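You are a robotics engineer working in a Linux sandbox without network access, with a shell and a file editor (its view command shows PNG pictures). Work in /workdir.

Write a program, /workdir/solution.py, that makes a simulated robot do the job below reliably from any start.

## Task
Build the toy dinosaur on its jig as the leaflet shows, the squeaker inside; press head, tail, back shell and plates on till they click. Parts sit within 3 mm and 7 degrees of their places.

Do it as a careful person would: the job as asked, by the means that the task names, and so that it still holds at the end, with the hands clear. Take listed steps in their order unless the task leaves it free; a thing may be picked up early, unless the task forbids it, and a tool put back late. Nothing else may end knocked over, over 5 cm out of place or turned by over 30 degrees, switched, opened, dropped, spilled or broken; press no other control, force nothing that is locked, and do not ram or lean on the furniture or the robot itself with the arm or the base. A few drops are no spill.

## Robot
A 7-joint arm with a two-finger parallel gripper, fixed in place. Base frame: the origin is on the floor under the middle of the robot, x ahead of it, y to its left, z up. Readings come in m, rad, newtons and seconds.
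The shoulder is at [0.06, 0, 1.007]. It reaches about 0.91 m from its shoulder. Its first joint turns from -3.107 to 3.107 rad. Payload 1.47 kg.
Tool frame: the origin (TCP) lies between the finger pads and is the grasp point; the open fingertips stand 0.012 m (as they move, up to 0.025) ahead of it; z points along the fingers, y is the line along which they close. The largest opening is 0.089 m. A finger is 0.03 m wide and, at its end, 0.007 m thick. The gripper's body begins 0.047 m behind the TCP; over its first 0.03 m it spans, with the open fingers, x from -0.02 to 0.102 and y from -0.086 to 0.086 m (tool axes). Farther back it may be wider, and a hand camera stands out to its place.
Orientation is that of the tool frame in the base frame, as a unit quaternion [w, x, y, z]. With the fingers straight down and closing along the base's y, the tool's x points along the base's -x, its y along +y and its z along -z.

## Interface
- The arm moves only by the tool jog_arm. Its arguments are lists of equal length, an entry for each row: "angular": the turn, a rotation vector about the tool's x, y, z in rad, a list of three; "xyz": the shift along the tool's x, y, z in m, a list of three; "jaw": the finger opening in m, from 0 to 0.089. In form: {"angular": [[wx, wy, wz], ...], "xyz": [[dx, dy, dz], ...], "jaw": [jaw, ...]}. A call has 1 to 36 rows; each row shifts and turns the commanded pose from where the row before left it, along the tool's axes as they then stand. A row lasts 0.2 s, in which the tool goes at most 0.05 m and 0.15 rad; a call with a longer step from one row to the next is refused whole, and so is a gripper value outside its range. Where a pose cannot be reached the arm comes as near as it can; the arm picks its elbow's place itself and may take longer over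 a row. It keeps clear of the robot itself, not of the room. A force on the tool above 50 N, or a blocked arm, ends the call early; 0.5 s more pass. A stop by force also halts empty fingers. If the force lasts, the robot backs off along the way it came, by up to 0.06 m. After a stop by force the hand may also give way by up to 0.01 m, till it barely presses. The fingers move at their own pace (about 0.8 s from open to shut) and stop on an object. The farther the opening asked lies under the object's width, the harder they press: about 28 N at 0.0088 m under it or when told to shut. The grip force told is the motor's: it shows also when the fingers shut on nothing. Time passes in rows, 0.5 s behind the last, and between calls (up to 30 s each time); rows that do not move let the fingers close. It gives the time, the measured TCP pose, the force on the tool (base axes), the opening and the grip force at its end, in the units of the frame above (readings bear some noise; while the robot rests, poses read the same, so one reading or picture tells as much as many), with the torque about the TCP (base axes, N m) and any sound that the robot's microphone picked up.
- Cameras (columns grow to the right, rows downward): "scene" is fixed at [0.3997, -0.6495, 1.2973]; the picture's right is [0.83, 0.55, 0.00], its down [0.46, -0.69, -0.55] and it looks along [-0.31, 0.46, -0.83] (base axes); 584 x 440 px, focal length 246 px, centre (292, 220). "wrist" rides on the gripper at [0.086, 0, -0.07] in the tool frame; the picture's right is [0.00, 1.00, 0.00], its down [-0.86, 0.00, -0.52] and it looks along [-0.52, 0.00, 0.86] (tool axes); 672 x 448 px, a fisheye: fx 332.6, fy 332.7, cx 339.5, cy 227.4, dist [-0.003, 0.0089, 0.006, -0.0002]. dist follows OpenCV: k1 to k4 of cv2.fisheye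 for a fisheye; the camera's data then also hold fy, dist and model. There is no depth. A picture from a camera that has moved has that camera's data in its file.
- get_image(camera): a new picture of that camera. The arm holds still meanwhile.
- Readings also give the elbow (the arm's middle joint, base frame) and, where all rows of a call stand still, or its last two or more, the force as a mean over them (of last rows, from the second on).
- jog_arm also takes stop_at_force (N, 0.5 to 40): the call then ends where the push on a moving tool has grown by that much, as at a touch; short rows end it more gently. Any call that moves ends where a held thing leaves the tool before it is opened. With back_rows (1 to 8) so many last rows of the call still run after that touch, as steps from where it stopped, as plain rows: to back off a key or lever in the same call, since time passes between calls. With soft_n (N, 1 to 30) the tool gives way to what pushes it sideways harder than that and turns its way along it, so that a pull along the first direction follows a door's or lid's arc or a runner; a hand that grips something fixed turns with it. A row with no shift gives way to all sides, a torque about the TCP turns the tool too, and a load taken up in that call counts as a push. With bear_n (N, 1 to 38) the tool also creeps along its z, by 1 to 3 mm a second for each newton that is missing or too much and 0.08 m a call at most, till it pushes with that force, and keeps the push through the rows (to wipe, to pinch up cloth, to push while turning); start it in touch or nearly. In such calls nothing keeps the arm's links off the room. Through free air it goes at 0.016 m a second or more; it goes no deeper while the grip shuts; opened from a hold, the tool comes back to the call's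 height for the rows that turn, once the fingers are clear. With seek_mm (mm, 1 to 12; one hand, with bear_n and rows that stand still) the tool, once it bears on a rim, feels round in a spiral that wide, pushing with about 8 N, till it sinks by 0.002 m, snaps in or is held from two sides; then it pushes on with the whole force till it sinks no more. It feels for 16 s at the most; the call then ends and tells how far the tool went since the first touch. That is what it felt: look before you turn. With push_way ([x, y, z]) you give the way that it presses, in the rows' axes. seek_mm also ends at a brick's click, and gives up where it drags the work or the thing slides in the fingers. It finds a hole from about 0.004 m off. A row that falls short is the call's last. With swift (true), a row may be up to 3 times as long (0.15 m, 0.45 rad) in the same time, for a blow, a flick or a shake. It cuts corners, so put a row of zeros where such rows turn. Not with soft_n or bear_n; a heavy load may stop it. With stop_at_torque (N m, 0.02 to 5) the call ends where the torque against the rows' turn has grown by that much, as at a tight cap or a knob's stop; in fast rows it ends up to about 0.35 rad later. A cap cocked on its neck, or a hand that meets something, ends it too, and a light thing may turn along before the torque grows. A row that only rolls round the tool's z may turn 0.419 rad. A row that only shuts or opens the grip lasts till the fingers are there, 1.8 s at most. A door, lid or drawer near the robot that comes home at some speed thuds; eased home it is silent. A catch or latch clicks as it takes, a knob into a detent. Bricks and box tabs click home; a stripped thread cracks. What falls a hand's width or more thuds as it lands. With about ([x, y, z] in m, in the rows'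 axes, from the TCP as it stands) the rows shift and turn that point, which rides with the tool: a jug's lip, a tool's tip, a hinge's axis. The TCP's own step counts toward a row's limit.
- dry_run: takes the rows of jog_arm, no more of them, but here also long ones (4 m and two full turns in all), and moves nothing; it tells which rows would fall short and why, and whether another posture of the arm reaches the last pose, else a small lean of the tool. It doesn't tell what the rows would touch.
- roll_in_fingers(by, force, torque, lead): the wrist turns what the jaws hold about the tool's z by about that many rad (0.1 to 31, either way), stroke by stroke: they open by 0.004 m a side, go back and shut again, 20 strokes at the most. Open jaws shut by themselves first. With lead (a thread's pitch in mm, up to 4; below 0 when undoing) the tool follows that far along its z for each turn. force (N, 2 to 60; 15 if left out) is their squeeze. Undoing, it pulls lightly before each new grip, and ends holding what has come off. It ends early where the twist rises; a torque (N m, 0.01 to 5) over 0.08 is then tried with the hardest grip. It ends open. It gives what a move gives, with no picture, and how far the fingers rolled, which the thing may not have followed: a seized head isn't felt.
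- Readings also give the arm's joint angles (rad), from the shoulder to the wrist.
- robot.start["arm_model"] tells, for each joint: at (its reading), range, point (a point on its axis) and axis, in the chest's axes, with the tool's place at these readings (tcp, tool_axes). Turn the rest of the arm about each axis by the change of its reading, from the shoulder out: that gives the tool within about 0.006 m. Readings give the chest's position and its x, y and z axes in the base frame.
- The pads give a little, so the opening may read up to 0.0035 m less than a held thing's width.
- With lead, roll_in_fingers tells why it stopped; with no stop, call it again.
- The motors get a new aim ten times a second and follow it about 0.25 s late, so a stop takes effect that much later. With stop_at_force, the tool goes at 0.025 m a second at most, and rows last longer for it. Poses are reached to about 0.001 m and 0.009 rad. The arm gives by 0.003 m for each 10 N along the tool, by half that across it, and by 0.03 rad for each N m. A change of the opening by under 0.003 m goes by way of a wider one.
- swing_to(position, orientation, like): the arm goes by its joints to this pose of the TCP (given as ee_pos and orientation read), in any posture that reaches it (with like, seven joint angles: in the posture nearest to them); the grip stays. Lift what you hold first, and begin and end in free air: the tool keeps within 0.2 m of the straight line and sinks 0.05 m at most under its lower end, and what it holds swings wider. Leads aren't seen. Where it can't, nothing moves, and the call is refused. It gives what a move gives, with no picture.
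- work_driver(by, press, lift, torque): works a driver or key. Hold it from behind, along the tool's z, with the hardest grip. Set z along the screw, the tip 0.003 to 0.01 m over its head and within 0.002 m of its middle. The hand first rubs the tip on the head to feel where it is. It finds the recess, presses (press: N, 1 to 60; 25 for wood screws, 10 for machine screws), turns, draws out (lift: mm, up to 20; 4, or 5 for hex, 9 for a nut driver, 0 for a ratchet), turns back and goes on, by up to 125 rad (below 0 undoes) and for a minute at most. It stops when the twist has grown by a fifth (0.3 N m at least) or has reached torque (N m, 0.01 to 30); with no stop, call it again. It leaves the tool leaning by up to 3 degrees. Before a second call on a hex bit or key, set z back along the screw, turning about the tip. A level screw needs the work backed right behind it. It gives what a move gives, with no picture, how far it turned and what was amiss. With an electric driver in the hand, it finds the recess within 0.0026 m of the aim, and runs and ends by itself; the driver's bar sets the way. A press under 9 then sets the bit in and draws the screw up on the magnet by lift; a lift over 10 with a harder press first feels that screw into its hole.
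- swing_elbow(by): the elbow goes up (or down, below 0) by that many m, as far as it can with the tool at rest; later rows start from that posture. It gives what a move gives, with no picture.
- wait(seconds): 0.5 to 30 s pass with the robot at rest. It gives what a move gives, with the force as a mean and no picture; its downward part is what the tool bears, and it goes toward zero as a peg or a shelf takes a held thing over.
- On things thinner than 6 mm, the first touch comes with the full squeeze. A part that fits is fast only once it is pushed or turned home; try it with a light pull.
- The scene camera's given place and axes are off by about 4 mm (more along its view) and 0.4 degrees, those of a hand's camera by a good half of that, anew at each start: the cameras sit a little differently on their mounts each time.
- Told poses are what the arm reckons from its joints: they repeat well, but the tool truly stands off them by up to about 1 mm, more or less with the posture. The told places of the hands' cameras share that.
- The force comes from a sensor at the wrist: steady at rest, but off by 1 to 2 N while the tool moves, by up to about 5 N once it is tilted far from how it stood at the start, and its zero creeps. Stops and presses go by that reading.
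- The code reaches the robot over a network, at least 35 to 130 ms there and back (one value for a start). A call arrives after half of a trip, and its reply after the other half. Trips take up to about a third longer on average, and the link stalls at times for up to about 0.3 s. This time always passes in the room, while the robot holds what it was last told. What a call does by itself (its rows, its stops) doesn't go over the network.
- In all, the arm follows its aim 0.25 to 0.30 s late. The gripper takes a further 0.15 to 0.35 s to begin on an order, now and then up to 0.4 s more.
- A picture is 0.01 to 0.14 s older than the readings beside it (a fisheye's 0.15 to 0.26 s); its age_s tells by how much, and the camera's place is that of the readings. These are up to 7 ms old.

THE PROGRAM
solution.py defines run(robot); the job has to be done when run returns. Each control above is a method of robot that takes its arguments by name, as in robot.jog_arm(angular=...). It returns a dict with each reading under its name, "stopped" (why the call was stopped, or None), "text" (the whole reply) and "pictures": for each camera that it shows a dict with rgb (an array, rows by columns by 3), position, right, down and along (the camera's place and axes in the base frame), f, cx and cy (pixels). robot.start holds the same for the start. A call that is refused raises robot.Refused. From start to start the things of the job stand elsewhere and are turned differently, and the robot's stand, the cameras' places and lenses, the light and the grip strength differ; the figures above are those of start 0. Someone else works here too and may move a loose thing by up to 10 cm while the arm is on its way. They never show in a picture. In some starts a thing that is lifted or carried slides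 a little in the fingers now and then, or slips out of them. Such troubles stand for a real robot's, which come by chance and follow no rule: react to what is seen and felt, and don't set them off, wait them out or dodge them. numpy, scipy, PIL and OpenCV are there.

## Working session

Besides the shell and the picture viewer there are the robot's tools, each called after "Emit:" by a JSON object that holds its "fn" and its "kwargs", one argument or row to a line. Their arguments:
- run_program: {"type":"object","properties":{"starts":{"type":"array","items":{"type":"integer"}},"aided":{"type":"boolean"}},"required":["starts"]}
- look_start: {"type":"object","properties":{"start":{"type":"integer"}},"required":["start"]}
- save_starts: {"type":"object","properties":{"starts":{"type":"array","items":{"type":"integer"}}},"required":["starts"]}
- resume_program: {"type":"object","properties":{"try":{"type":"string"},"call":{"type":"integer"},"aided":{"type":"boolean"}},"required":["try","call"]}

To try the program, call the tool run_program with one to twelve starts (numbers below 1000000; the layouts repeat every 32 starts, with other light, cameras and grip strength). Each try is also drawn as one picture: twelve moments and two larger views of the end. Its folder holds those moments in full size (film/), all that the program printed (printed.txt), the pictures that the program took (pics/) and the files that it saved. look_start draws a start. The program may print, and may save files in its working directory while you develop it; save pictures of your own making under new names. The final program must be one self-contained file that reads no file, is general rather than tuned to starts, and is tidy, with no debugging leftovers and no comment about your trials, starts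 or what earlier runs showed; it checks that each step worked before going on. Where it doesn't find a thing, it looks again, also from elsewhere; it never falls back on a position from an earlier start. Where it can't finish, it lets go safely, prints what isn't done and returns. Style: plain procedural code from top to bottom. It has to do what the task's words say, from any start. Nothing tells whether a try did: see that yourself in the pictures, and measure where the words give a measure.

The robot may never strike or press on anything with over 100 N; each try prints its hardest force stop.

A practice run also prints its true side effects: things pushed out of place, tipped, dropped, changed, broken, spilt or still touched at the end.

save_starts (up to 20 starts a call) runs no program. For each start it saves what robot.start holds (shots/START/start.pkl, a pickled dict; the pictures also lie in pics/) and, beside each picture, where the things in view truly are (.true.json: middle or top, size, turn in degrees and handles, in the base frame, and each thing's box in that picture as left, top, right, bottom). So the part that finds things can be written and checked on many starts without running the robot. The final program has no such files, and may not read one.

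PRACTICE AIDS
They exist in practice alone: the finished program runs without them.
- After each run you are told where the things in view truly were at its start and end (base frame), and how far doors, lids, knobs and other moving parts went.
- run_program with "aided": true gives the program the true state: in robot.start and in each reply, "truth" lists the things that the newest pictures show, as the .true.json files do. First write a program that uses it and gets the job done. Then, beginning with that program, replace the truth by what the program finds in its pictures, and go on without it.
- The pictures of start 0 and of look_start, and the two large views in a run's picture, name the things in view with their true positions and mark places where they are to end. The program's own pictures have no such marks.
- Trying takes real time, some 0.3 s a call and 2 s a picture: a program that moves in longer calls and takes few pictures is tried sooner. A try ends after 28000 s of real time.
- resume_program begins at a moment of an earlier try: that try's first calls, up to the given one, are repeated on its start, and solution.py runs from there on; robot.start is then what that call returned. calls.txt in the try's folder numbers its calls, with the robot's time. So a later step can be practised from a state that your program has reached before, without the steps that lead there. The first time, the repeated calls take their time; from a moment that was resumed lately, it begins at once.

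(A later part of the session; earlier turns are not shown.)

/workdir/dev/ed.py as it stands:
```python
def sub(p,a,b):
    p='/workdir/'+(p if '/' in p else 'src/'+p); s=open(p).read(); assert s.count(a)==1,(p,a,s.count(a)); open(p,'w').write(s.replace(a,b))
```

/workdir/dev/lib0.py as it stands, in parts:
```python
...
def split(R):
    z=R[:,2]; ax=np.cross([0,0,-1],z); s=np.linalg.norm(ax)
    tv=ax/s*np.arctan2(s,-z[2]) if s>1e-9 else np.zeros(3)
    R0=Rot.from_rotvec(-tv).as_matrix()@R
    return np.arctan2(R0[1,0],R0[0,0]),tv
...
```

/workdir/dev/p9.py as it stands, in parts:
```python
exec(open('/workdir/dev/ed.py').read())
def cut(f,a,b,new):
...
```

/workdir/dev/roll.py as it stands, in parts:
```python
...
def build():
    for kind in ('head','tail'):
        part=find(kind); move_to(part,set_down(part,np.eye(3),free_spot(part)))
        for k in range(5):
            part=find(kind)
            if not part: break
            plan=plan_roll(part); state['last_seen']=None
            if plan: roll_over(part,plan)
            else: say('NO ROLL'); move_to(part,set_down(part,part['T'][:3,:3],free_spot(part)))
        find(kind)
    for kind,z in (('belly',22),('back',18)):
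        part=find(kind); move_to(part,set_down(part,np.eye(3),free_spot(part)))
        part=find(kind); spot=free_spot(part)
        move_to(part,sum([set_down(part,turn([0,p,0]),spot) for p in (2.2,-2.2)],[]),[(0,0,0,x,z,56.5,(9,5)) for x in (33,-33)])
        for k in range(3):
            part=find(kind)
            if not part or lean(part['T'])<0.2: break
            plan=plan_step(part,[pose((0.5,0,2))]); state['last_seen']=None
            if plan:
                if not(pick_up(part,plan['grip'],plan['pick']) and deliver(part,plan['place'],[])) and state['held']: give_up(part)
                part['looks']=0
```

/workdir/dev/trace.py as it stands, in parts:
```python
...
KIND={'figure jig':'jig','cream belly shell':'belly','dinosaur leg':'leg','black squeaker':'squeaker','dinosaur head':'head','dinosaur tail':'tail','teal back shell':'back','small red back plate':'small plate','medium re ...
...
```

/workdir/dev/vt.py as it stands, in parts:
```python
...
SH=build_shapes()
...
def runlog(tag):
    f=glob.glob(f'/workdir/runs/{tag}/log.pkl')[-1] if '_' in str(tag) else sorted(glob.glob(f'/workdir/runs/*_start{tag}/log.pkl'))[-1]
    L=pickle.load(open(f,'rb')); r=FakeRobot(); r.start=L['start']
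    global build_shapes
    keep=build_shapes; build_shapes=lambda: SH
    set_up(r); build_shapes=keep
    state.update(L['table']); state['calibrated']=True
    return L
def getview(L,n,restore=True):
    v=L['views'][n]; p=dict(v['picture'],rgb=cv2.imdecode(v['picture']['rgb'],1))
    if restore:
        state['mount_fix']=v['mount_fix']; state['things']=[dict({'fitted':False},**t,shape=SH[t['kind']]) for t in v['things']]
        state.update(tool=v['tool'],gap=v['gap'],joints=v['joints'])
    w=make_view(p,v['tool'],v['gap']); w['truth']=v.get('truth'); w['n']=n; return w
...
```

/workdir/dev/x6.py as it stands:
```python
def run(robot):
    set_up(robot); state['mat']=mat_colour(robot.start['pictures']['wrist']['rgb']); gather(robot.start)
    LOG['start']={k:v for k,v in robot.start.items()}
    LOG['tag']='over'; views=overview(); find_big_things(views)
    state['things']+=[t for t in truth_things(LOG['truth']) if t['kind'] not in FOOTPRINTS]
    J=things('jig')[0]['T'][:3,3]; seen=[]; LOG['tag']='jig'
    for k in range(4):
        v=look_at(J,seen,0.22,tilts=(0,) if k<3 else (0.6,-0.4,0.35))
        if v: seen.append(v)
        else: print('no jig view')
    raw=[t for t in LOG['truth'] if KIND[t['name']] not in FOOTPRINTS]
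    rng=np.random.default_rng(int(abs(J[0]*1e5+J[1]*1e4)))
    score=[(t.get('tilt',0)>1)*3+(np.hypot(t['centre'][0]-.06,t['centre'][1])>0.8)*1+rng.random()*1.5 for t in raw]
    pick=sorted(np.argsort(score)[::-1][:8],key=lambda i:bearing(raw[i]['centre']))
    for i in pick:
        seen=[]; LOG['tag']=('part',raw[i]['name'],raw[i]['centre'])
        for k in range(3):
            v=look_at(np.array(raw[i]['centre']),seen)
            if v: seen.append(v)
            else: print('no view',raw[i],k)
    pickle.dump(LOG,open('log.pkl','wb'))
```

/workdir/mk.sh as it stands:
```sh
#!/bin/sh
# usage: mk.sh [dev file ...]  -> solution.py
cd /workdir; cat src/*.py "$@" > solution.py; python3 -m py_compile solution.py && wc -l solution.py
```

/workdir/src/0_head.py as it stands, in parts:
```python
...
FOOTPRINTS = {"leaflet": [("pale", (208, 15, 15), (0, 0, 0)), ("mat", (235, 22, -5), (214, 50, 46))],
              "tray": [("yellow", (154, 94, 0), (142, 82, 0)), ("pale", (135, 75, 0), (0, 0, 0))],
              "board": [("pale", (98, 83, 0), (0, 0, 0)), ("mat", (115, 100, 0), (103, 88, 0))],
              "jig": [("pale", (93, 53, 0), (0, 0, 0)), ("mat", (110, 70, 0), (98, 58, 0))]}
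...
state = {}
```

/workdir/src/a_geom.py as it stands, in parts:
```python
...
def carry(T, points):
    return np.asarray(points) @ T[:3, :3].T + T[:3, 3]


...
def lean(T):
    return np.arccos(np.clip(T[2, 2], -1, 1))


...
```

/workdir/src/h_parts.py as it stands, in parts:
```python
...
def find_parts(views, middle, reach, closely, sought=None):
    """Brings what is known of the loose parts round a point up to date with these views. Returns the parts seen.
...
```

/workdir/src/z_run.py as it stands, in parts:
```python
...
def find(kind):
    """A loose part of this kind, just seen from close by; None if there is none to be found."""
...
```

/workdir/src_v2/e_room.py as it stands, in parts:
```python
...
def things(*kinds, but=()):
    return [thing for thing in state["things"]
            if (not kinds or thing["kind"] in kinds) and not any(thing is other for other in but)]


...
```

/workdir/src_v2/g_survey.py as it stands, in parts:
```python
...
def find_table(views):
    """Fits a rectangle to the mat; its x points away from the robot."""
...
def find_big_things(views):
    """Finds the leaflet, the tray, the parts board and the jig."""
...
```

View /workdir/pics/a.png

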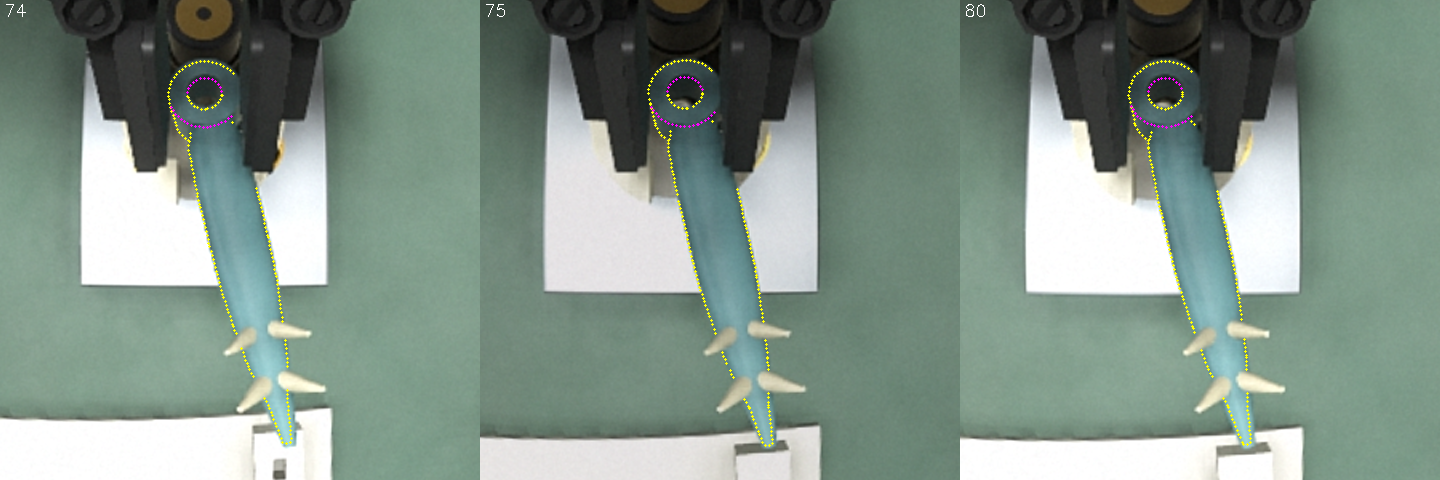

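```bash
cd /workdir && cat > dev/t12.py <<'EOF'
# survey regression on traced runs: table, big things and rough parts against what the run itself found
exec(open('/workdir/dev/t8.py').read().split("if __name__")[0])
for tag in sys.argv[1:]:
    L=runlog(tag); old=dict(L['table']); n=next(i for i,v in enumerate(L['views']) if any(t['kind']=='jig' for t in v['things']))
    m=next(i for i,v in enumerate(L['views']) if any(t['kind'] not in FOOTPRINTS for t in v['things']))
    was=L['views'][m]['things']; state.update(things=[],mount_fix=np.eye(4),calibrated=False)
    V=[getview(L,i,False) for i in range(n)]; ok=find_table(V[-5:-4]); find_table(V[-5:]); find_big_things(V[-5:])
    big=[(k,[round(float(np.linalg.norm(t['T'][:3,3]-w['T'][:3,3])*1000)) for t in things(k) for w in was if w['kind']==k]) for k in FOOTPRINTS]
    state['mount_fix']=L['views'][m]['mount_fix']; state['calibrated']=True; state['things']=[dict(t,shape=SH[t['kind']]) for t in was if t['kind'] in FOOTPRINTS]
    V=[getview(L,i,False) for i in range(n-5,n)]; seen=find_parts(V,state['table'][:3,3],0.72,False)
    truth={(KIND[x['name']],tuple(x['centre'])) for v in L['views'][:n] for x in v['truth'] if KIND[x['name']] not in FOOTPRINTS}
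    hit=lambda group: sum(any(np.linalg.norm(carry(t['T'],SH[t['kind']]['middle'])-c)<0.03 and SH[t['kind']]['colour']==SH[k]['colour'] for t in group) for k,c in truth)
    print(tag,ok,(state['table'][:2,3]-old['table'][:2,3]).round(3),(state['table_size']-old['table_size']).round(3),[b for k,b in big],'parts',hit(was),'->',hit(seen),'of',len(truth),'found',len(was)-4,len(seen),flush=True)
EOF
OMP_NUM_THREADS=1 timeout 570 python3 dev/t12.py $(cd runs; ls -d 026_* 024_*)
```

```text
024_start100 True [0. 0.] [0. 0.] [[2], [1], [3], [2]] parts 14 -> 14 of 14 found 14 15
024_start101 True [0. 0.] [0. 0.] [[3], [4], [3], [4]] parts 14 -> 14 of 14 found 18 18
024_start104 True [0. 0.] [0. 0.] [[2], [2], [2], [3]] parts 14 -> 14 of 14 found 14 15
024_start109 True [0. 0.] [0. 0.] [[4], [4], [5], [7]] parts 14 -> 14 of 14 found 14 14
024_start110 True [0. 0.] [0. 0.] [[1], [6], [6], [5]] parts 14 -> 14 of 14 found 18 18
024_start114 True [0. 0.] [0. 0.] [[2], [1], [0], [3]] parts 14 -> 14 of 14 found 15 15
024_start120 True [0. 0.] [0. 0.] [[2], [2], [2], [1]] parts 14 -> 14 of 14 found 15 15
024_start121 True [0. 0.] [0. 0.] [[2], [3], [3], [2]] parts 14 -> 14 of 14 found 17 17
024_start125 True [0. 0.] [0. 0.] [[6], [4], [3], [4]] parts 14 -> 14 of 14 found 16 17
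024_start99 True [0. 0.] [0. 0.] [[3], [3], [3], [3]] parts 14 -> 14 of 14 found 16 16
026_start128 True [0. 0.] [0. 0.] [[2], [3], [2], [2]] parts 14 -> 14 of 14 found 15 15
026_start129 True [0. 0.] [0. 0.] [[3], [3], [2], [1]] parts 14 -> 14 of 14 found 15 15
026_start130 True [0. 0.] [0. 0.] [[6], [5], [3], [1]] parts 14 -> 14 of 14 found 14 14
026_start135 True [0. 0.] [0. 0.] [[2], [1], [3], [1]] parts 14 -> 14 of 14 found 14 14
026_start138 True [0. 0.] [0. 0.] [[3], [2], [1], [1]] parts 14 -> 14 of 14 found 14 14
026_start143 True [0. 0.] [0. 0.] [[4], [2], [1], [2]] parts 14 -> 14 of 14 found 15 16
026_start145 True [0. 0.] [0. 0.] [[7], [2], [6], [2]] parts 14 -> 14 of 14 found 14 15
```

```bash
cd /workdir && python3 - <<'EOF'
exec(open('/workdir/dev/ed.py').read())
sub('dev/roll.py','''        for k in range(5):
            part=find(kind)
            if not part: break
''','''        for k in range(4):
            part=find(kind)
            if not part: break
            globals()['ROLL_STROKE']=0.036 if lean(part['T'])<0.3 else 0.026
''')
sub('dev/roll.py','''(0,0,0,x,z,56.5,(9,5)) for x in (33,-33)''','''(0,0,0,x,z,56.5,(9,)) for x in (30,-30)''')
EOF
./mk.sh dev/trace.py dev/roll.py
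```

```text
2272 solution.py
```

Emit:
{"fn": "run_program", "kwargs": {
  "starts": [140,142,147,150],
  "aided": true
}}

```text
start 140: the program ran to its end; ended at 1503 s after 733 calls; force stops 0; side effects: dino head on the floor; picture: runs/027_start140/film.png
truly, at the start (base frame, m): figure jig middle [0.46, -0.145, 0.75], turned -90.0 degrees; cream belly shell middle [0.313, 0.175, 0.759], turned 78.0 degrees; dinosaur leg middle [0.544, -0.316, 0.76], turned -120.0 degrees; dinosaur leg middle [0.337, -0.137, 0.754], turned -136.0 degrees; dinosaur leg middle [0.603, -0.276, 0.754], turned -61.0 degrees; dinosaur leg middle [0.416, -0.412, 0.76], turned -79.0 degrees; black squeaker middle [0.636, -0.399, 0.752], turned 87.0 degrees; dinosaur head middle [0.321, -0.078, 0.755], turned 9.0 degrees; dinosaur tail middle [0.636, 0.15, 0.755], turned -102.0 degrees; teal back shell middle [0.486, 0.256, 0.765], turned -157.0 degrees; small red back plate middle [0.621, -0.211, 0.754], turned -127.0 degrees; medium red back plate middle [0.554, -0.259, 0.758], turned -92.0 degrees; large red back plate middle [0.518, -0.405, 0.769], turned -90.0 degrees; medium red back plate middle [0.474, -0.46, 0.764], turned 38.0 degrees; small red back plate middle [0.501, -0.588, 0.754], turned 142.0 degrees; white parts board middle [0.46, -0.405, 0.749], turned -90.0 degrees
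truly, at the end (base frame, m): figure jig middle [0.46, -0.145, 0.75], turned -90.0 degrees; cream belly shell middle [0.317, -0.407, 0.759], turned -170.0 degrees; dinosaur leg middle [0.544, -0.316, 0.76], turned -120.0 degrees; dinosaur leg middle [0.337, -0.137, 0.754], turned -136.0 degrees; dinosaur leg middle [0.603, -0.276, 0.754], turned -61.0 degrees; dinosaur leg middle [0.416, -0.412, 0.76], turned -79.0 degrees; black squeaker middle [0.636, -0.399, 0.752], turned 87.0 degrees; dinosaur head middle [-0.022, -0.312, 0.013], turned 134.0 degrees; dinosaur tail middle [0.687, 0.28, 0.749], turned 26.0 degrees; teal back shell middle [0.883, 0.214, 0.761], turned -180.0 degrees; small red back plate middle [0.621, -0.211, 0.754], turned -127.0 degrees; medium red back plate middle [0.554, -0.259, 0.758], turned -92.0 degrees; large red back plate middle [0.518, -0.405, 0.769], turned -90.0 degrees; medium red back plate middle [0.474, -0.46, 0.764], turned 38.0 degrees; small red back plate middle [0.501, -0.588, 0.754], turned 142.0 degrees; tray of dinosaur shells middle [0.472, 0.154, 0.747], turned -88.0 degrees
Not done, not in place: leg, leg, leg, leg, belly, squeaker, head, tail, back, small plate, medium plate, large plate, medium plate, small plate

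start 142: the program ran to its end; ended at 1715 s after 841 calls; force stops 0; side effects: dino head on the floor; picture: runs/027_start142/film.png
truly, at the start (base frame, m): figure jig middle [0.46, -0.095, 0.75], turned -90.0 degrees; cream belly shell middle [0.388, 0.124, 0.763], turned 12.0 degrees; dinosaur leg middle [0.364, -0.15, 0.754], turned -127.0 degrees; dinosaur leg middle [0.533, -0.237, 0.754], turned -155.0 degrees; dinosaur leg middle [0.581, -0.028, 0.754], turned 65.0 degrees; dinosaur leg middle [0.602, -0.242, 0.754], turned -45.0 degrees; black squeaker middle [0.479, -0.233, 0.752], turned -85.0 degrees; dinosaur head middle [0.301, 0.248, 0.755], turned 70.0 degrees; dinosaur tail middle [0.642, 0.258, 0.755], turned 131.0 degrees; teal back shell middle [0.457, 0.288, 0.766], turned -111.0 degrees; small red back plate middle [0.485, -0.326, 0.76], turned -109.0 degrees; large red back plate middle [0.518, -0.355, 0.769], turned -90.0 degrees; medium red back plate middle [0.581, -0.538, 0.758], turned -80.0 degrees; small red back plate middle [0.469, -0.395, 0.76], turned -143.0 degrees; white parts board middle [0.46, -0.355, 0.749], turned -90.0 degrees
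truly, at the end (base frame, m): figure jig middle [0.46, -0.095, 0.75], turned -90.0 degrees; cream belly shell middle [0.612, -0.136, 0.759], turned -15.0 degrees; dinosaur leg middle [0.364, -0.15, 0.754], turned -127.0 degrees; dinosaur leg middle [0.533, -0.237, 0.754], turned -155.0 degrees; dinosaur leg middle [0.581, -0.028, 0.754], turned 65.0 degrees; dinosaur leg middle [0.602, -0.242, 0.754], turned -45.0 degrees; black squeaker middle [0.479, -0.233, 0.752], turned -85.0 degrees; dinosaur tail middle [0.698, 0.292, 0.755], turned 32.0 degrees; teal back shell middle [0.303, -0.413, 0.761], turned 27.0 degrees; small red back plate middle [0.485, -0.326, 0.76], turned -109.0 degrees; medium red back plate middle [0.585, -0.437, 0.758], turned -24.0 degrees; large red back plate middle [0.518, -0.355, 0.769], turned -90.0 degrees; medium red back plate middle [0.581, -0.538, 0.758], turned -80.0 degrees; small red back plate middle [0.469, -0.395, 0.76], turned -143.0 degrees; white parts board middle [0.46, -0.355, 0.749], turned -90.0 degrees
TIME LIMIT

start 147: the program ran to its end; ended at 1049 s after 509 calls; force stops 0; side effects: none; picture: runs/027_start147/film.png
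truly, at the start (base frame, m): figure jig middle [0.46, -0.095, 0.75], turned -90.0 degrees; cream belly shell middle [0.406, 0.188, 0.763], turned -90.0 degrees; dinosaur leg middle [0.498, -0.598, 0.754], turned -70.0 degrees; dinosaur leg middle [0.483, -0.502, 0.754], turned 145.0 degrees; dinosaur leg middle [0.641, -0.247, 0.754], turned -108.0 degrees; dinosaur leg middle [0.645, -0.508, 0.754], turned -91.0 degrees; black squeaker middle [0.575, -0.043, 0.752], turned -131.0 degrees; dinosaur head middle [0.342, -0.169, 0.755], turned 46.0 degrees; dinosaur tail middle [0.398, 0.29, 0.759], turned -174.0 degrees; teal back shell middle [0.501, 0.257, 0.765], turned -92.0 degrees; small red back plate middle [0.487, -0.238, 0.754], turned 135.0 degrees; medium red back plate middle [0.638, -0.172, 0.758], turned 161.0 degrees; large red back plate middle [0.518, -0.355, 0.769], turned -90.0 degrees; medium red back plate middle [0.538, -0.527, 0.758], turned -88.0 degrees; small red back plate middle [0.593, -0.5, 0.754], turned -122.0 degrees; white parts board middle [0.46, -0.355, 0.749], turned -90.0 degrees
truly, at the end (base frame, m): figure jig middle [0.46, -0.095, 0.75], turned -90.0 degrees; cream belly shell middle [0.312, -0.409, 0.759], turned -147.0 degrees; dinosaur leg middle [0.498, -0.598, 0.754], turned -70.0 degrees; dinosaur leg middle [0.483, -0.502, 0.754], turned 145.0 degrees; dinosaur leg middle [0.641, -0.247, 0.754], turned -108.0 degrees; dinosaur leg middle [0.645, -0.508, 0.754], turned -91.0 degrees; black squeaker middle [0.575, -0.043, 0.752], turned -131.0 degrees; dinosaur head middle [0.707, 0.293, 0.755], turned -151.0 degrees; dinosaur tail middle [0.255, -0.446, 0.748], turned 115.0 degrees; teal back shell middle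 [0.578, -0.144, 0.761], turned -102.0 degrees; small red back plate middle [0.487, -0.238, 0.754], turned 135.0 degrees; medium red back plate middle [0.638, -0.172, 0.758], turned 161.0 degrees; large red back plate middle [0.518, -0.355, 0.769], turned -90.0 degrees; medium red back plate middle [0.538, -0.527, 0.758], turned -88.0 degrees; small red back plate middle [0.593, -0.5, 0.754], turned -122.0 degrees; dinosaur leaflet middle [0.776, -0.109, 0.873], turned -91.0 degrees
Not done, not in place: leg, leg, leg, leg, belly, squeaker, head, tail, back, small plate, medium plate, large plate, medium plate, small plate

start 150: the program ran to its end; ended at 858 s after 467 calls; force stops 0; side effects: none; picture: runs/027_start150/film.png
truly, at the start (base frame, m): figure jig middle [0.369, -0.009, 0.75], turned -159.0 degrees; cream belly shell middle [0.418, 0.433, 0.763], turned 134.0 degrees; dinosaur leg middle [0.331, -0.199, 0.754], turned -74.0 degrees; dinosaur leg middle [0.688, -0.348, 0.754], turned 167.0 degrees; dinosaur leg middle [0.573, -0.344, 0.754], turned 59.0 degrees; dinosaur leg middle [0.318, -0.144, 0.754], turned 47.0 degrees; black squeaker middle [0.562, -0.067, 0.752], turned 120.0 degrees; dinosaur head middle [0.589, 0.009, 0.755], turned -4.0 degrees; dinosaur tail middle [0.307, 0.171, 0.755], turned -118.0 degrees; teal back shell middle [0.538, 0.355, 0.765], turned -87.0 degrees; small red back plate middle [0.612, -0.199, 0.754], turned -141.0 degrees; medium red back plate middle [0.476, -0.213, 0.764], turned -160.0 degrees; large red back plate middle [0.518, -0.305, 0.769], turned -90.0 degrees; medium red back plate middle [0.436, -0.398, 0.764], turned -69.0 degrees; small red back plate middle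 [0.456, -0.359, 0.76], turned -36.0 degrees; tray of dinosaur shells middle [0.503, 0.287, 0.747], turned -84.0 degrees
truly, at the end (base frame, m): figure jig middle [0.369, -0.009, 0.75], turned -159.0 degrees; cream belly shell middle [0.774, 0.341, 0.759], turned 26.0 degrees; dinosaur leg middle [0.331, -0.199, 0.754], turned -74.0 degrees; dinosaur leg middle [0.688, -0.348, 0.754], turned 167.0 degrees; dinosaur leg middle [0.573, -0.344, 0.754], turned 59.0 degrees; dinosaur leg middle [0.318, -0.144, 0.754], turned 47.0 degrees; black squeaker middle [0.562, -0.067, 0.752], turned 120.0 degrees; dinosaur head middle [0.549, 0.048, 0.755], turned -179.0 degrees; dinosaur tail middle [0.481, -0.139, 0.755], turned 151.0 degrees; teal back shell middle [0.331, 0.418, 0.761], turned -120.0 degrees; small red back plate middle [0.612, -0.199, 0.754], turned -141.0 degrees; medium red back plate middle [0.476, -0.213, 0.764], turned -160.0 degrees; large red back plate middle [0.518, -0.305, 0.769], turned -90.0 degrees; tray of dinosaur shells middle [0.503, 0.287, 0.747], turned -84.0 degrees
Not done, not in place: leg, leg, leg, leg, belly, squeaker, head, tail, back, small plate, medium plate, large plate, medium plate, small plate
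```

```bash
cd /workdir; for s in 140 142 147 150; do echo == $s; grep -E "inspect|roll|ROLL|MOVE|plan_step|pick_up False|STOPPED|HEARD|NOROUTE|FAILED|END" runs/027_start$s/trace.txt | sed -E 's/\[[^]]*\] r0\.[0-9]+ -> //; s/ c[0-9]+ v/ v/; s/ \[[^]]*\]//g; s/inspect [a-z]+ //; s/views . //' | cut -c1-90 | head -60 | paste -sd'|' ; done
```

```text
== 140
76s v11 head q0.87 L0 h-170 truth L0|76s v11 MOVE c0.7(p0.3 q0.1) y0 s6 d5 t15/15 m7|122s v15 head q0.85 L0 h120 truth L0|141s v15 roll_over  3N:7.1 moved 37 F[1.3, 0.1, 3.5]|148s v17 head q0.87 L0 h120 truth L0|155s v19 head q0.85 L0 h120 truth L0|164s v21 head q0.88 L0 h120 truth L0|181s v21 HEARD thud|181s v21 roll_over  3N:6.9 moved 36 F[1.3, -0.1, 3.0]|192s v24 None views 3|198s v26 leg q0.78 L0 h-0 truth L0|209s v28 back q0.79 L0 h23 truth L0|216s v30 tail q0.81 L0 h-102 truth L0|227s v32 leg q0.82 L0 h-45 truth L0|279s v38 leg q0.81 L1 h55 truth L0|288s v40 leg q0.80 L1 h8 truth L0|300s v42 leg q0.80 L1 h90 truth L0|314s v45 None views 3|331s v48 None views 3|342s v50 leg q0.79 L1 h89 truth L0|361s v53 None views 3|369s v55 leg q0.73 L1 h36 truth L0|390s v57 leg q0.80 L1 h36 truth L0|443s v60 back q0.81 L0 h23 truth L0|470s v62 back q0.85 L0 h23 truth L0|504s v65 None views 3|512s v67 leg q0.77 L0 h1 truth L0|529s v69 leg q0.82 L0 h-6 truth L0|544s v71 tail q0.77 L0 h-102 truth L0|566s v74 tail q0.76 L0 h-102 truth L0|566s v74 None views 0|589s v77 None views 3|600s v80 None views 3|614s v83 None views 3|635s v86 None views 3|702s v92 leg q0.81 L1 h47 truth L0|716s v95 None views 3|734s v98 None views 3|747s v100 leg q0.82 L0 h2 truth L0|767s v103 None views 3|775s v105 leg q0.73 L1 h-6 truth L0|797s v107 leg q0.79 L0 h94 truth L0|853s v110 back q0.81 L0 h23 truth L0|877s v112 back q0.85 L0 h23 truth L0|906s v115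 None views 3|915s v117 leg q0.78 L0 h-2 truth L0|930s v119 leg q0.80 L0 h16 truth L0|946s v121 tail q0.77 L0 h-102 truth L0|966s v124 tail q0.76 L0 h-102 truth L0|966s v124 None views 0|988s v127 None views 3|999s v130 None views 3|1013s v133 None views 3|1034s v136 None views 3|1058s v138 tail q0.77 L0 h-102 truth L0|1058s v138 MOVE c0.2(p0.1 q0.1) y0 s0 d5 t0/0 m7|1099s v142 tail q0.81 L0 h30 truth L0|1115s v142 roll_over  3N:4.8 moved 35 F[0.8, -2.1, 5.1]|1122s v144 tail q0.80 L81 r-81 h26 truth L81|1143s v144 roll_over  3N:6.1 moved 25 F[-0.5, 1.0, 4.3]
== 142
77s v11 head q0.83 L0 h-110 truth L0|77s v11 MOVE c0.1(p0.0 q0.1) y0 s0 d5 t0/0 m7|118s v15 head q0.87 L0 h119 truth L0|137s v15 roll_over  3N:6.2 moved 34 F[1.7, 0.6, 4.8]|145s v17 head q0.89 L0 h120 truth L0|153s v19 head q0.86 L0 h120 truth L0|160s v21 head q0.88 L0 h120 truth L0|178s v21 roll_over  3N:6.5 moved 35 F[1.4, 0.5, 3.3]|192s v24 None views 3|208s v27 None views 3|223s v29 back q0.80 L2 h70 truth L2|234s v31 tail q0.81 L0 h132 truth L0|243s v33 leg q0.83 L0 h-2 truth L0|253s v35 leg q0.84 L1 h-42 truth L0|264s v37 leg q0.83 L1 h138 truth L0|320s v44 None views 3|336s v47 None views 3|347s v49 leg q0.81 L1 h-58 truth L0|370s v51 leg q0.86 L0 h0 truth L0|385s v54 None views 3|395s v56 leg q0.84 L0 h147 truth L0|406s v58 leg q0.84 L1 h6 truth L0|428s v61 None views 3|438s v63 leg q0.79 L0 h5 truth L0|463s v65 leg q0.82 L0 h-0 truth L0|476s v67 back q0.82 L2 h70 truth L2|493s v69 back q0.91 L2 h70 truth L2|519s v72 None views 3|532s v74 leg q0.80 L0 h3 truth L0|550s v76 leg q0.78 L0 h11 truth L0|561s v78 tail q0.81 L0 h132 truth L0|577s v80 tail q0.78 L0 h132 truth L0|595s v83 None views 3|608s v86 None views 3|608s v86 None views 0|625s v89 None views 3|644s v92 None views 3|717s v99 None views 3|734s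 v102 None views 3|746s v104 leg q0.86 L0 h-45 truth L0|759s v107 None views 3|769s v109 leg q0.85 L0 h-1 truth L0|782s v111 leg q0.84 L1 h9 truth L0|802s v114 None views 3|812s v116 leg q0.80 L0 h3 truth L0|836s v118 leg q0.82 L0 h-41 truth L0|851s v120 back q0.82 L2 h70 truth L2|868s v122 back q0.90 L2 h70 truth L2|896s v125 None views 3|908s v127 leg q0.81 L0 h1 truth L0|927s v129 leg q0.79 L0 h4 truth L0|938s v131 tail q0.81 L0 h132 truth L0|952s v133 tail q0.79 L0 h132 truth L0|970s v136 None views 3|981s v139 None views 3|981s v139 None views 0|999s v142 None views 3|1021s v145 None views 3|1047s v147 tail q0.81 L0 h132 truth L0|1047s v147 MOVE c0.2(p0.1 q0.1) y0 s0 d5 t0/0 m7
== 147
77s v11 head q0.84 L0 h-134 truth L0|77s v11 MOVE c0.5(p0.3 q0.1) y0 s-3 d5 t0/0 m7|128s v15 head q0.85 L0 h-29 truth L0|144s v15 roll_over  3N:7.0 moved 36 F[-0.4, -1.1, 3.5]|155s v17 head q0.85 L0 h-29 truth L0|164s v19 head q0.80 L0 h-29 truth L0|174s v21 head q0.85 L0 h-29 truth L0|185s v21 roll_over  3N:11.9! moved |193s v23 head q0.81 L0 h-31 truth L0|202s v25 head q0.62 L78 r78 h-29 truth L0|212s v27 head q0.84 L0 h-31 truth L0|234s v27 roll_over  3N:5.8 moved 37 F[-0.6, -1.7, 3.5]|243s v29 head q0.86 L0 h-31 truth L0|252s v31 head q0.81 L0 h-31 truth L0|270s v33 head q0.86 L0 h-31 truth L0|270s v33 NO ROLL|270s v33 MOVE c0.7(p0.5 q0.1) y0 s3 d5 t0/0 m7|310s v37 head q0.86 L0 h29 truth L0|320s v39 tail q0.76 L0 h-174 truth L0|320s v39 MOVE c0.1(p0.0 q0.1) y0 s0 d5 t0/0 m7|367s v43 tail q0.79 L0 h120 truth L0|383s v43 roll_over  3N:5.4 moved 35 F[0.6, 1.7, 5.4]|391s v45 tail q0.80 L0 h120 truth L0|398s v47 tail q0.75 L0 h120 truth L0|405s v49 tail q0.78 L0 h120 truth L0|423s v49 roll_over  3N:5.6 moved 37 F[-1.5, 1.7, 3.7]|431s v51 tail q0.77 L90 r-90 h115 truth L90|451s v51 roll_over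  3N:8.1 moved 27 F[-0.3, 0.0, 1.5]|459s v53 tail q0.81 L0 h119 truth L0|477s v53 roll_over  3N:5.8 moved 35 F[-0.4, 2.5, 4.9]|485s v55 tail q0.77 L90 r-90 h114 truth L90|498s v57 belly q0.85 L0 h90 truth L0|498s v57 MOVE c0.1(p0.1 q0.1) y0 s0 d9 t0/0 m7|542s v61 belly q0.82 L0 h-60 truth L0|542s v61 MOVE c6.5(p4.1 q1.2) y0 s0 d9 t60/66 m7|606s v65 belly q0.88 L172 r176 h31 truth L172|621s v67 belly q0.87 L172 r177 h31 truth L172|633s v69 belly q0.88 L172 r176 h31 truth L172|633s v69 plan_step belly STAGE-tipped c16.2(p0.5 q2.5) y5 s-3 d5 t38/83 m7|730s v73 belly q0.85 L0 h33 truth L0|748s v75 back q0.76 L0 h89 truth L0|748s v75 MOVE c0.4(p0.2 q0.1) y0 s-3 d6 t0/0 m7|788s v79 back q0.88 L0 h0 truth L0|788s v79 MOVE c8.4(p1.3 q5.7) y0 s-3 d9 t60/66 m7|854s v83 back q0.80 L179 r179 h92 truth L180|890s v85 back q0.79 L180 r180 h-88 truth L180|918s v87 back q0.78 L180 r180 h92 truth L180|918s v87 plan_step back STAGE-tipped c16.2(p1.2 q1.2) y5 s0 d5 t60/68 m7|998s v91 back q0.87 L0 h78 truth L0|1015s v93 back q0.90 L0 h78 truth L0|1030s v95 back q0.89 L0 h78 truth L0|1049s v95 END cpu 411.92615463 MB 352
== 150
73s v11 head q0.85 L0 h177 truth L0|73s v11 MOVE c0.7(p0.2 q0.1) y0 s-6 d5 t15/15 m7|111s v15 head q0.84 L0 h-119 truth L0|127s v15 roll_over  3N:5.4 moved 36 F[-1.4, 1.2, 4.8]|134s v17 head q0.85 L0 h-119 truth L0|141s v19 head q0.82 L0 h-119 truth L0|152s v21 head q0.85 L0 h-119 truth L0|170s v21 roll_over  3N:5.9 moved 38 F[-1.1, 0.7, 3.6]|178s v23 head q0.88 L0 h-119 truth L0|185s v25 head q0.82 L0 h-119 truth L0|195s v27 head q0.84 L0 h-119 truth L0|213s v27 roll_over  3N:6.5 moved 37 F[-2.2, 1.1, 5.2]|221s v29 head q0.86 L0 h-119 truth L0|228s v31 head q0.78 L0 h-119 truth L0|243s v33 head q0.79 L0 h-119 truth L0|243s v33 NO ROLL|243s v33 MOVE c4.6(p0.1 q0.1) y4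 s-6 d6 t10/10 m7|294s v37 head q0.85 L0 h1 truth L0|302s v39 tail q0.77 L0 h-118 truth L0|302s v39 MOVE c0.6(p0.5 q0.0) y0 s-3 d5 t0/0 m7|339s v43 tail q0.81 L0 h150 truth L0|358s v43 roll_over  3N:5.3 moved 34 F[0.2, 1.4, 3.7]|366s v45 tail q0.74 L80 r-80 h145 truth L81|386s v45 roll_over  3N:8.1 moved 26 F[-1.2, -1.4, 4.9]|394s v47 tail q0.79 L0 h151 truth L0|415s v47 roll_over  3N:4.8 moved 37 F[0.5, 1.8, 4.0]|423s v49 tail q0.74 L82 r-82 h147 truth L81|440s v49 roll_over  3N:8.3 moved 25 F[-1.5, -1.1, 4.7]|448s v51 tail q0.80 L0 h151 truth L0|462s v53 belly q0.86 L0 h-45 truth L0|462s v53 MOVE c1.1(p0.4 q0.3) y0 s0 d9 t30/30 m7|515s v57 belly q0.84 L0 h-150 truth L0|515s v57 MOVE c3.5(p0.9 q1.3) y0 s0 d9 t60/66 m7|573s v61 belly q0.81 L180 r-180 h1 truth L180|583s v63 belly q0.83 L180 r180 h2 truth L180|592s v65 belly q0.81 L180 r180 h2 truth L180|592s v65 plan_step belly STAGE-asitis c21.2(p0.1 q0.1) y5 s0 d9 t15/15 m7|651s v69 belly q0.81 L180 r-180 h26 truth L180|651s v69 plan_step belly STAGE-asitis c21.3(p0.1 q0.1) y5 s0 d9 t15/15 m7|710s v73 belly q0.80 L180 r-180 h26 truth L180|710s v73 plan_step belly STAGE-asitis c21.3(p0.1 q0.1) y5 s0 d9 t15/15 m7|769s v77 back q0.76 L0 h93 truth L0|769s v77 MOVE c0.8(p0.7 q0.0) y0 s0 d6 t0/0 m5|807s v81 back q0.87 L0 h60 truth L0|807s v81 MOVE c13.6(p6.3 q6.0) y0 s-3 d9 t60/66 m7|819s v82 pick_up False gap -1.0/56.5|832s v84 back q0.90 L0 h60 truth L0|840s v86 back q0.87 L0 h60 truth L0|853s v88 back q0.89 L0 h60 truth L0|858s v88 END cpu 231.837600042 MB 351
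```

```bash
cd /workdir && grep -E "inspect|roll" runs/027_start150/trace.txt | sed -n 2,9p | cut -c1-150;  grep -E "inspect|roll" runs/027_start147/trace.txt | sed -n '6,11p;33,40p' | cut -c1-150; awk '$1+0>=1120 && $1+0<=1200' runs/027_start140/trace.txt | cut -c1-150;  awk '$1+0>=1047 && $1+0<=1300' runs/027_start142/trace.txt | grep -E "inspect|roll" | cut -c1-150
```

```text
111s c60 v15 inspect head [547.5  47.5 754.9] r0.07 -> head [549.1  48.4 755. ] q0.84 L0 h-119 views 2 truth [ 0.1  0.4 -0. ] L0
127s c66 v15 roll_over  3N:5.4 moved 36 F[-1.4, 1.2, 4.8]
134s c73 v17 inspect head [549.1  48.4 755. ] r0.07 -> head [581.3  31.4 754.9] q0.85 L0 h-119 views 2 truth [ 0.3  0.4 -0.1] L0
141s c79 v19 inspect head [549.1  48.4 755. ] r0.16 -> head [581.5  31.4 754.8] q0.82 L0 h-119 views 2 truth [ 0.5  0.4 -0.2] L0
152s c85 v21 inspect head [581.5  31.4 754.8] r0.07 -> head [581.2  31.4 754.9] q0.85 L0 h-119 views 2 truth [ 0.2  0.4 -0.1] L0
170s c91 v21 roll_over  3N:5.9 moved 38 F[-1.1, 0.7, 3.6]
178s c98 v23 inspect head [581.2  31.4 754.9] r0.07 -> head [614.5  13.2 754.9] q0.88 L0 h-119 views 2 truth [-0.5  0.2 -0.1] L0
185s c104 v25 inspect head [581.2  31.4 754.9] r0.16 -> head [614.6  13.5 754.8] q0.82 L0 h-119 views 2 truth [-0.4  0.5 -0.2] L0
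174s c89 v21 inspect head [727.9 325.3 754.7] r0.07 -> head [727.9 325.3 754.8] q0.85 L0 h-29 views 2 truth [-0.1 -0.7 -0.2] L0
185s c94 v21 roll_over  3N:11.9! moved 
193s c101 v23 inspect head [727.9 325.3 754.8] r0.07 -> head [655.3 346.1 754.7] q0.81 L0 h-31 views 2 truth [-0.7 -1.9 -0.3] L0
202s c107 v25 inspect head [727.9 325.3 754.8] r0.16 -> head [651.8 341.8 753.1] q0.62 L78 r78 h-29 views 2 truth [-4.2 -6.2 -1.9] L0
212s c113 v27 inspect head [651.8 341.8 753.1] r0.07 -> head [656.  347.3 754.8] q0.84 L0 h-31 views 2 truth [-0.  -0.7 -0.2] L0
234s c119 v27 roll_over  3N:5.8 moved 37 F[-0.6, -1.7, 3.5]
730s c380 v73 inspect belly [ 317.5 -402.5  787.1] r0.07 -> belly [ 312.7 -410.   758.9] q0.85 L0 h33 views 2 truth [ 0.7 -1.  -0.1] L0
748s c387 v75 inspect back [502.2 256.5 764.2] r0.07 -> back [500.9 256.5 765.1] q0.76 L0 h89 views 2 truth [-0.1 -0.5  0.1] L0
788s c414 v79 inspect back [ 582.5 -122.5  761.3] r0.07 -> back [ 582.8 -122.4  761.2] q0.88 L0 h0 views 2 truth [ 0.8 -0.4  0.2] L0
854s c449 v83 inspect back [ 582.5 -122.5  790.2] r0.07 -> back [ 583.9 -141.8  759.2] q0.80 L179 r179 h92 views 2 truth [ 0.9 -0.8 -1.8] L180
890s c455 v85 inspect back [ 582.5 -122.5  790.2] r0.16 -> back [ 583.6 -141.9  758.5] q0.79 L180 r180 h-88 views 2 truth [ 0.6 -0.9 -2.5] L180
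918s c461 v87 inspect back [ 583.6 -141.9  758.5] r0.07 -> back [ 583.7 -141.4  759.7] q0.78 L180 r180 h92 views 2 truth [ 0.7 -0.4 -1.3] L180
998s c494 v91 inspect back [ 582.5 -122.5  800. ] r0.07 -> back [ 579.1 -145.   761.1] q0.87 L0 h78 views 2 truth [ 1.1 -1.   0.1] L0
1015s c500 v93 inspect back [ 582.5 -122.5  800. ] r0.16 -> back [ 579.3 -145.3  761. ] q0.90 L0 h78 views 2 truth [ 1.3 -1.3 -0. ] L0
1122s c505 v144 inspect tail [716.9 222.1 752.9] r0.07 -> tail [705.6 244.8 749. ] q0.80 L81 r-81 h26 views 2 truth [-0.4 -2.2  0. ] L81
1143s c511 v144 roll_over  3N:6.1 moved 25 F[-0.5, 1.0, 4.3]
1150s c518 v146 inspect tail [705.6 244.8 749. ] r0.07 -> tail [713.5 227.4 752.9] q0.83 L0 h30 views 2 truth [-0.5 -1.6 -2.1] L0
1170s c524 v146 roll_over  3N:5.5 moved 34 F[1.2, -1.4, 3.8]
1177s c531 v148 inspect tail [713.5 227.4 752.9] r0.07 -> tail [697.7 256.3 752.9] q0.84 L0 h30 views 2 truth [-1.3 -0.7 -2.1] L0
1185s c537 v150 inspect tail [713.5 227.4 752.9] r0.16 -> tail [698.1 256.1 752.8] q0.78 L0 h30 views 2 truth [-0.9 -0.9 -2.2] L0
1194s c543 v152 inspect tail [698.1 256.1 752.8] r0.07 -> tail [698.2 256.3 752.9] q0.82 L0 h30 views 2 truth [-0.8 -0.7 -2.1] L0
1047s c498 v147 inspect tail [644.7 256.2 753. ] r0.07 -> tail [643.7 257.5 753.1] q0.81 L0 h132 views 2 truth [ 1.7 -0.5 -1.9] L0
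1090s c525 v151 inspect tail [707.5 277.5 753. ] r0.07 -> tail [706.4 277.  753. ] q0.84 L0 h30 views 2 truth [ 1.4 -0.  -2. ] L0
1107s c531 v151 roll_over  3N:4.8 moved 34 F[1.6, -0.9, 3.9]
1116s c538 v153 inspect tail [706.4 277.  753. ] r0.07 -> tail [696.2 299.8 750.4] q0.79 L80 r-80 h26 views 2 truth [ 2.2 -2.2  1.4] L81
1132s c544 v153 roll_over  3N:6.7 moved 25 F[-0.5, 1.7, 3.8]
1141s c551 v155 inspect tail [696.2 299.8 750.4] r0.07 -> tail [703.7 283.3 753. ] q0.85 L0 h31 views 2 truth [ 1.7 -0.7 -2. ] L0
1159s c557 v155 roll_over  3N:6.2 moved 35 F[1.4, -0.7, 3.6]
1168s c564 v157 inspect tail [703.7 283.3 753. ] r0.07 -> tail [691.3 306.7 750.3] q0.78 L80 r-80 h27 views 2 truth [ 2.3 -1.3  1.3] L81
1184s c570 v157 roll_over  3N:7.5 moved 26 F[-1.0, 1.1, 4.4]
1193s c577 v159 inspect tail [691.3 306.7 750.3] r0.07 -> tail [699.2 291.1 753.1] q0.83 L0 h32 views 2 truth [ 1.2 -0.9 -1.9] L0
1201s c583 v161 inspect belly [389.5 123.8 762.9] r0.07 -> belly [389.4 124.4 763.1] q0.85 L0 h-167 views 2 truth [1.4 0.4 0.1] L0
1242s c610 v165 inspect belly [ 612.5 -137.5  759. ] r0.07 -> belly [ 612.3 -137.2  759. ] q0.85 L0 h-180 views 2 truth [ 0.3 -0.2  0. ] L0
```

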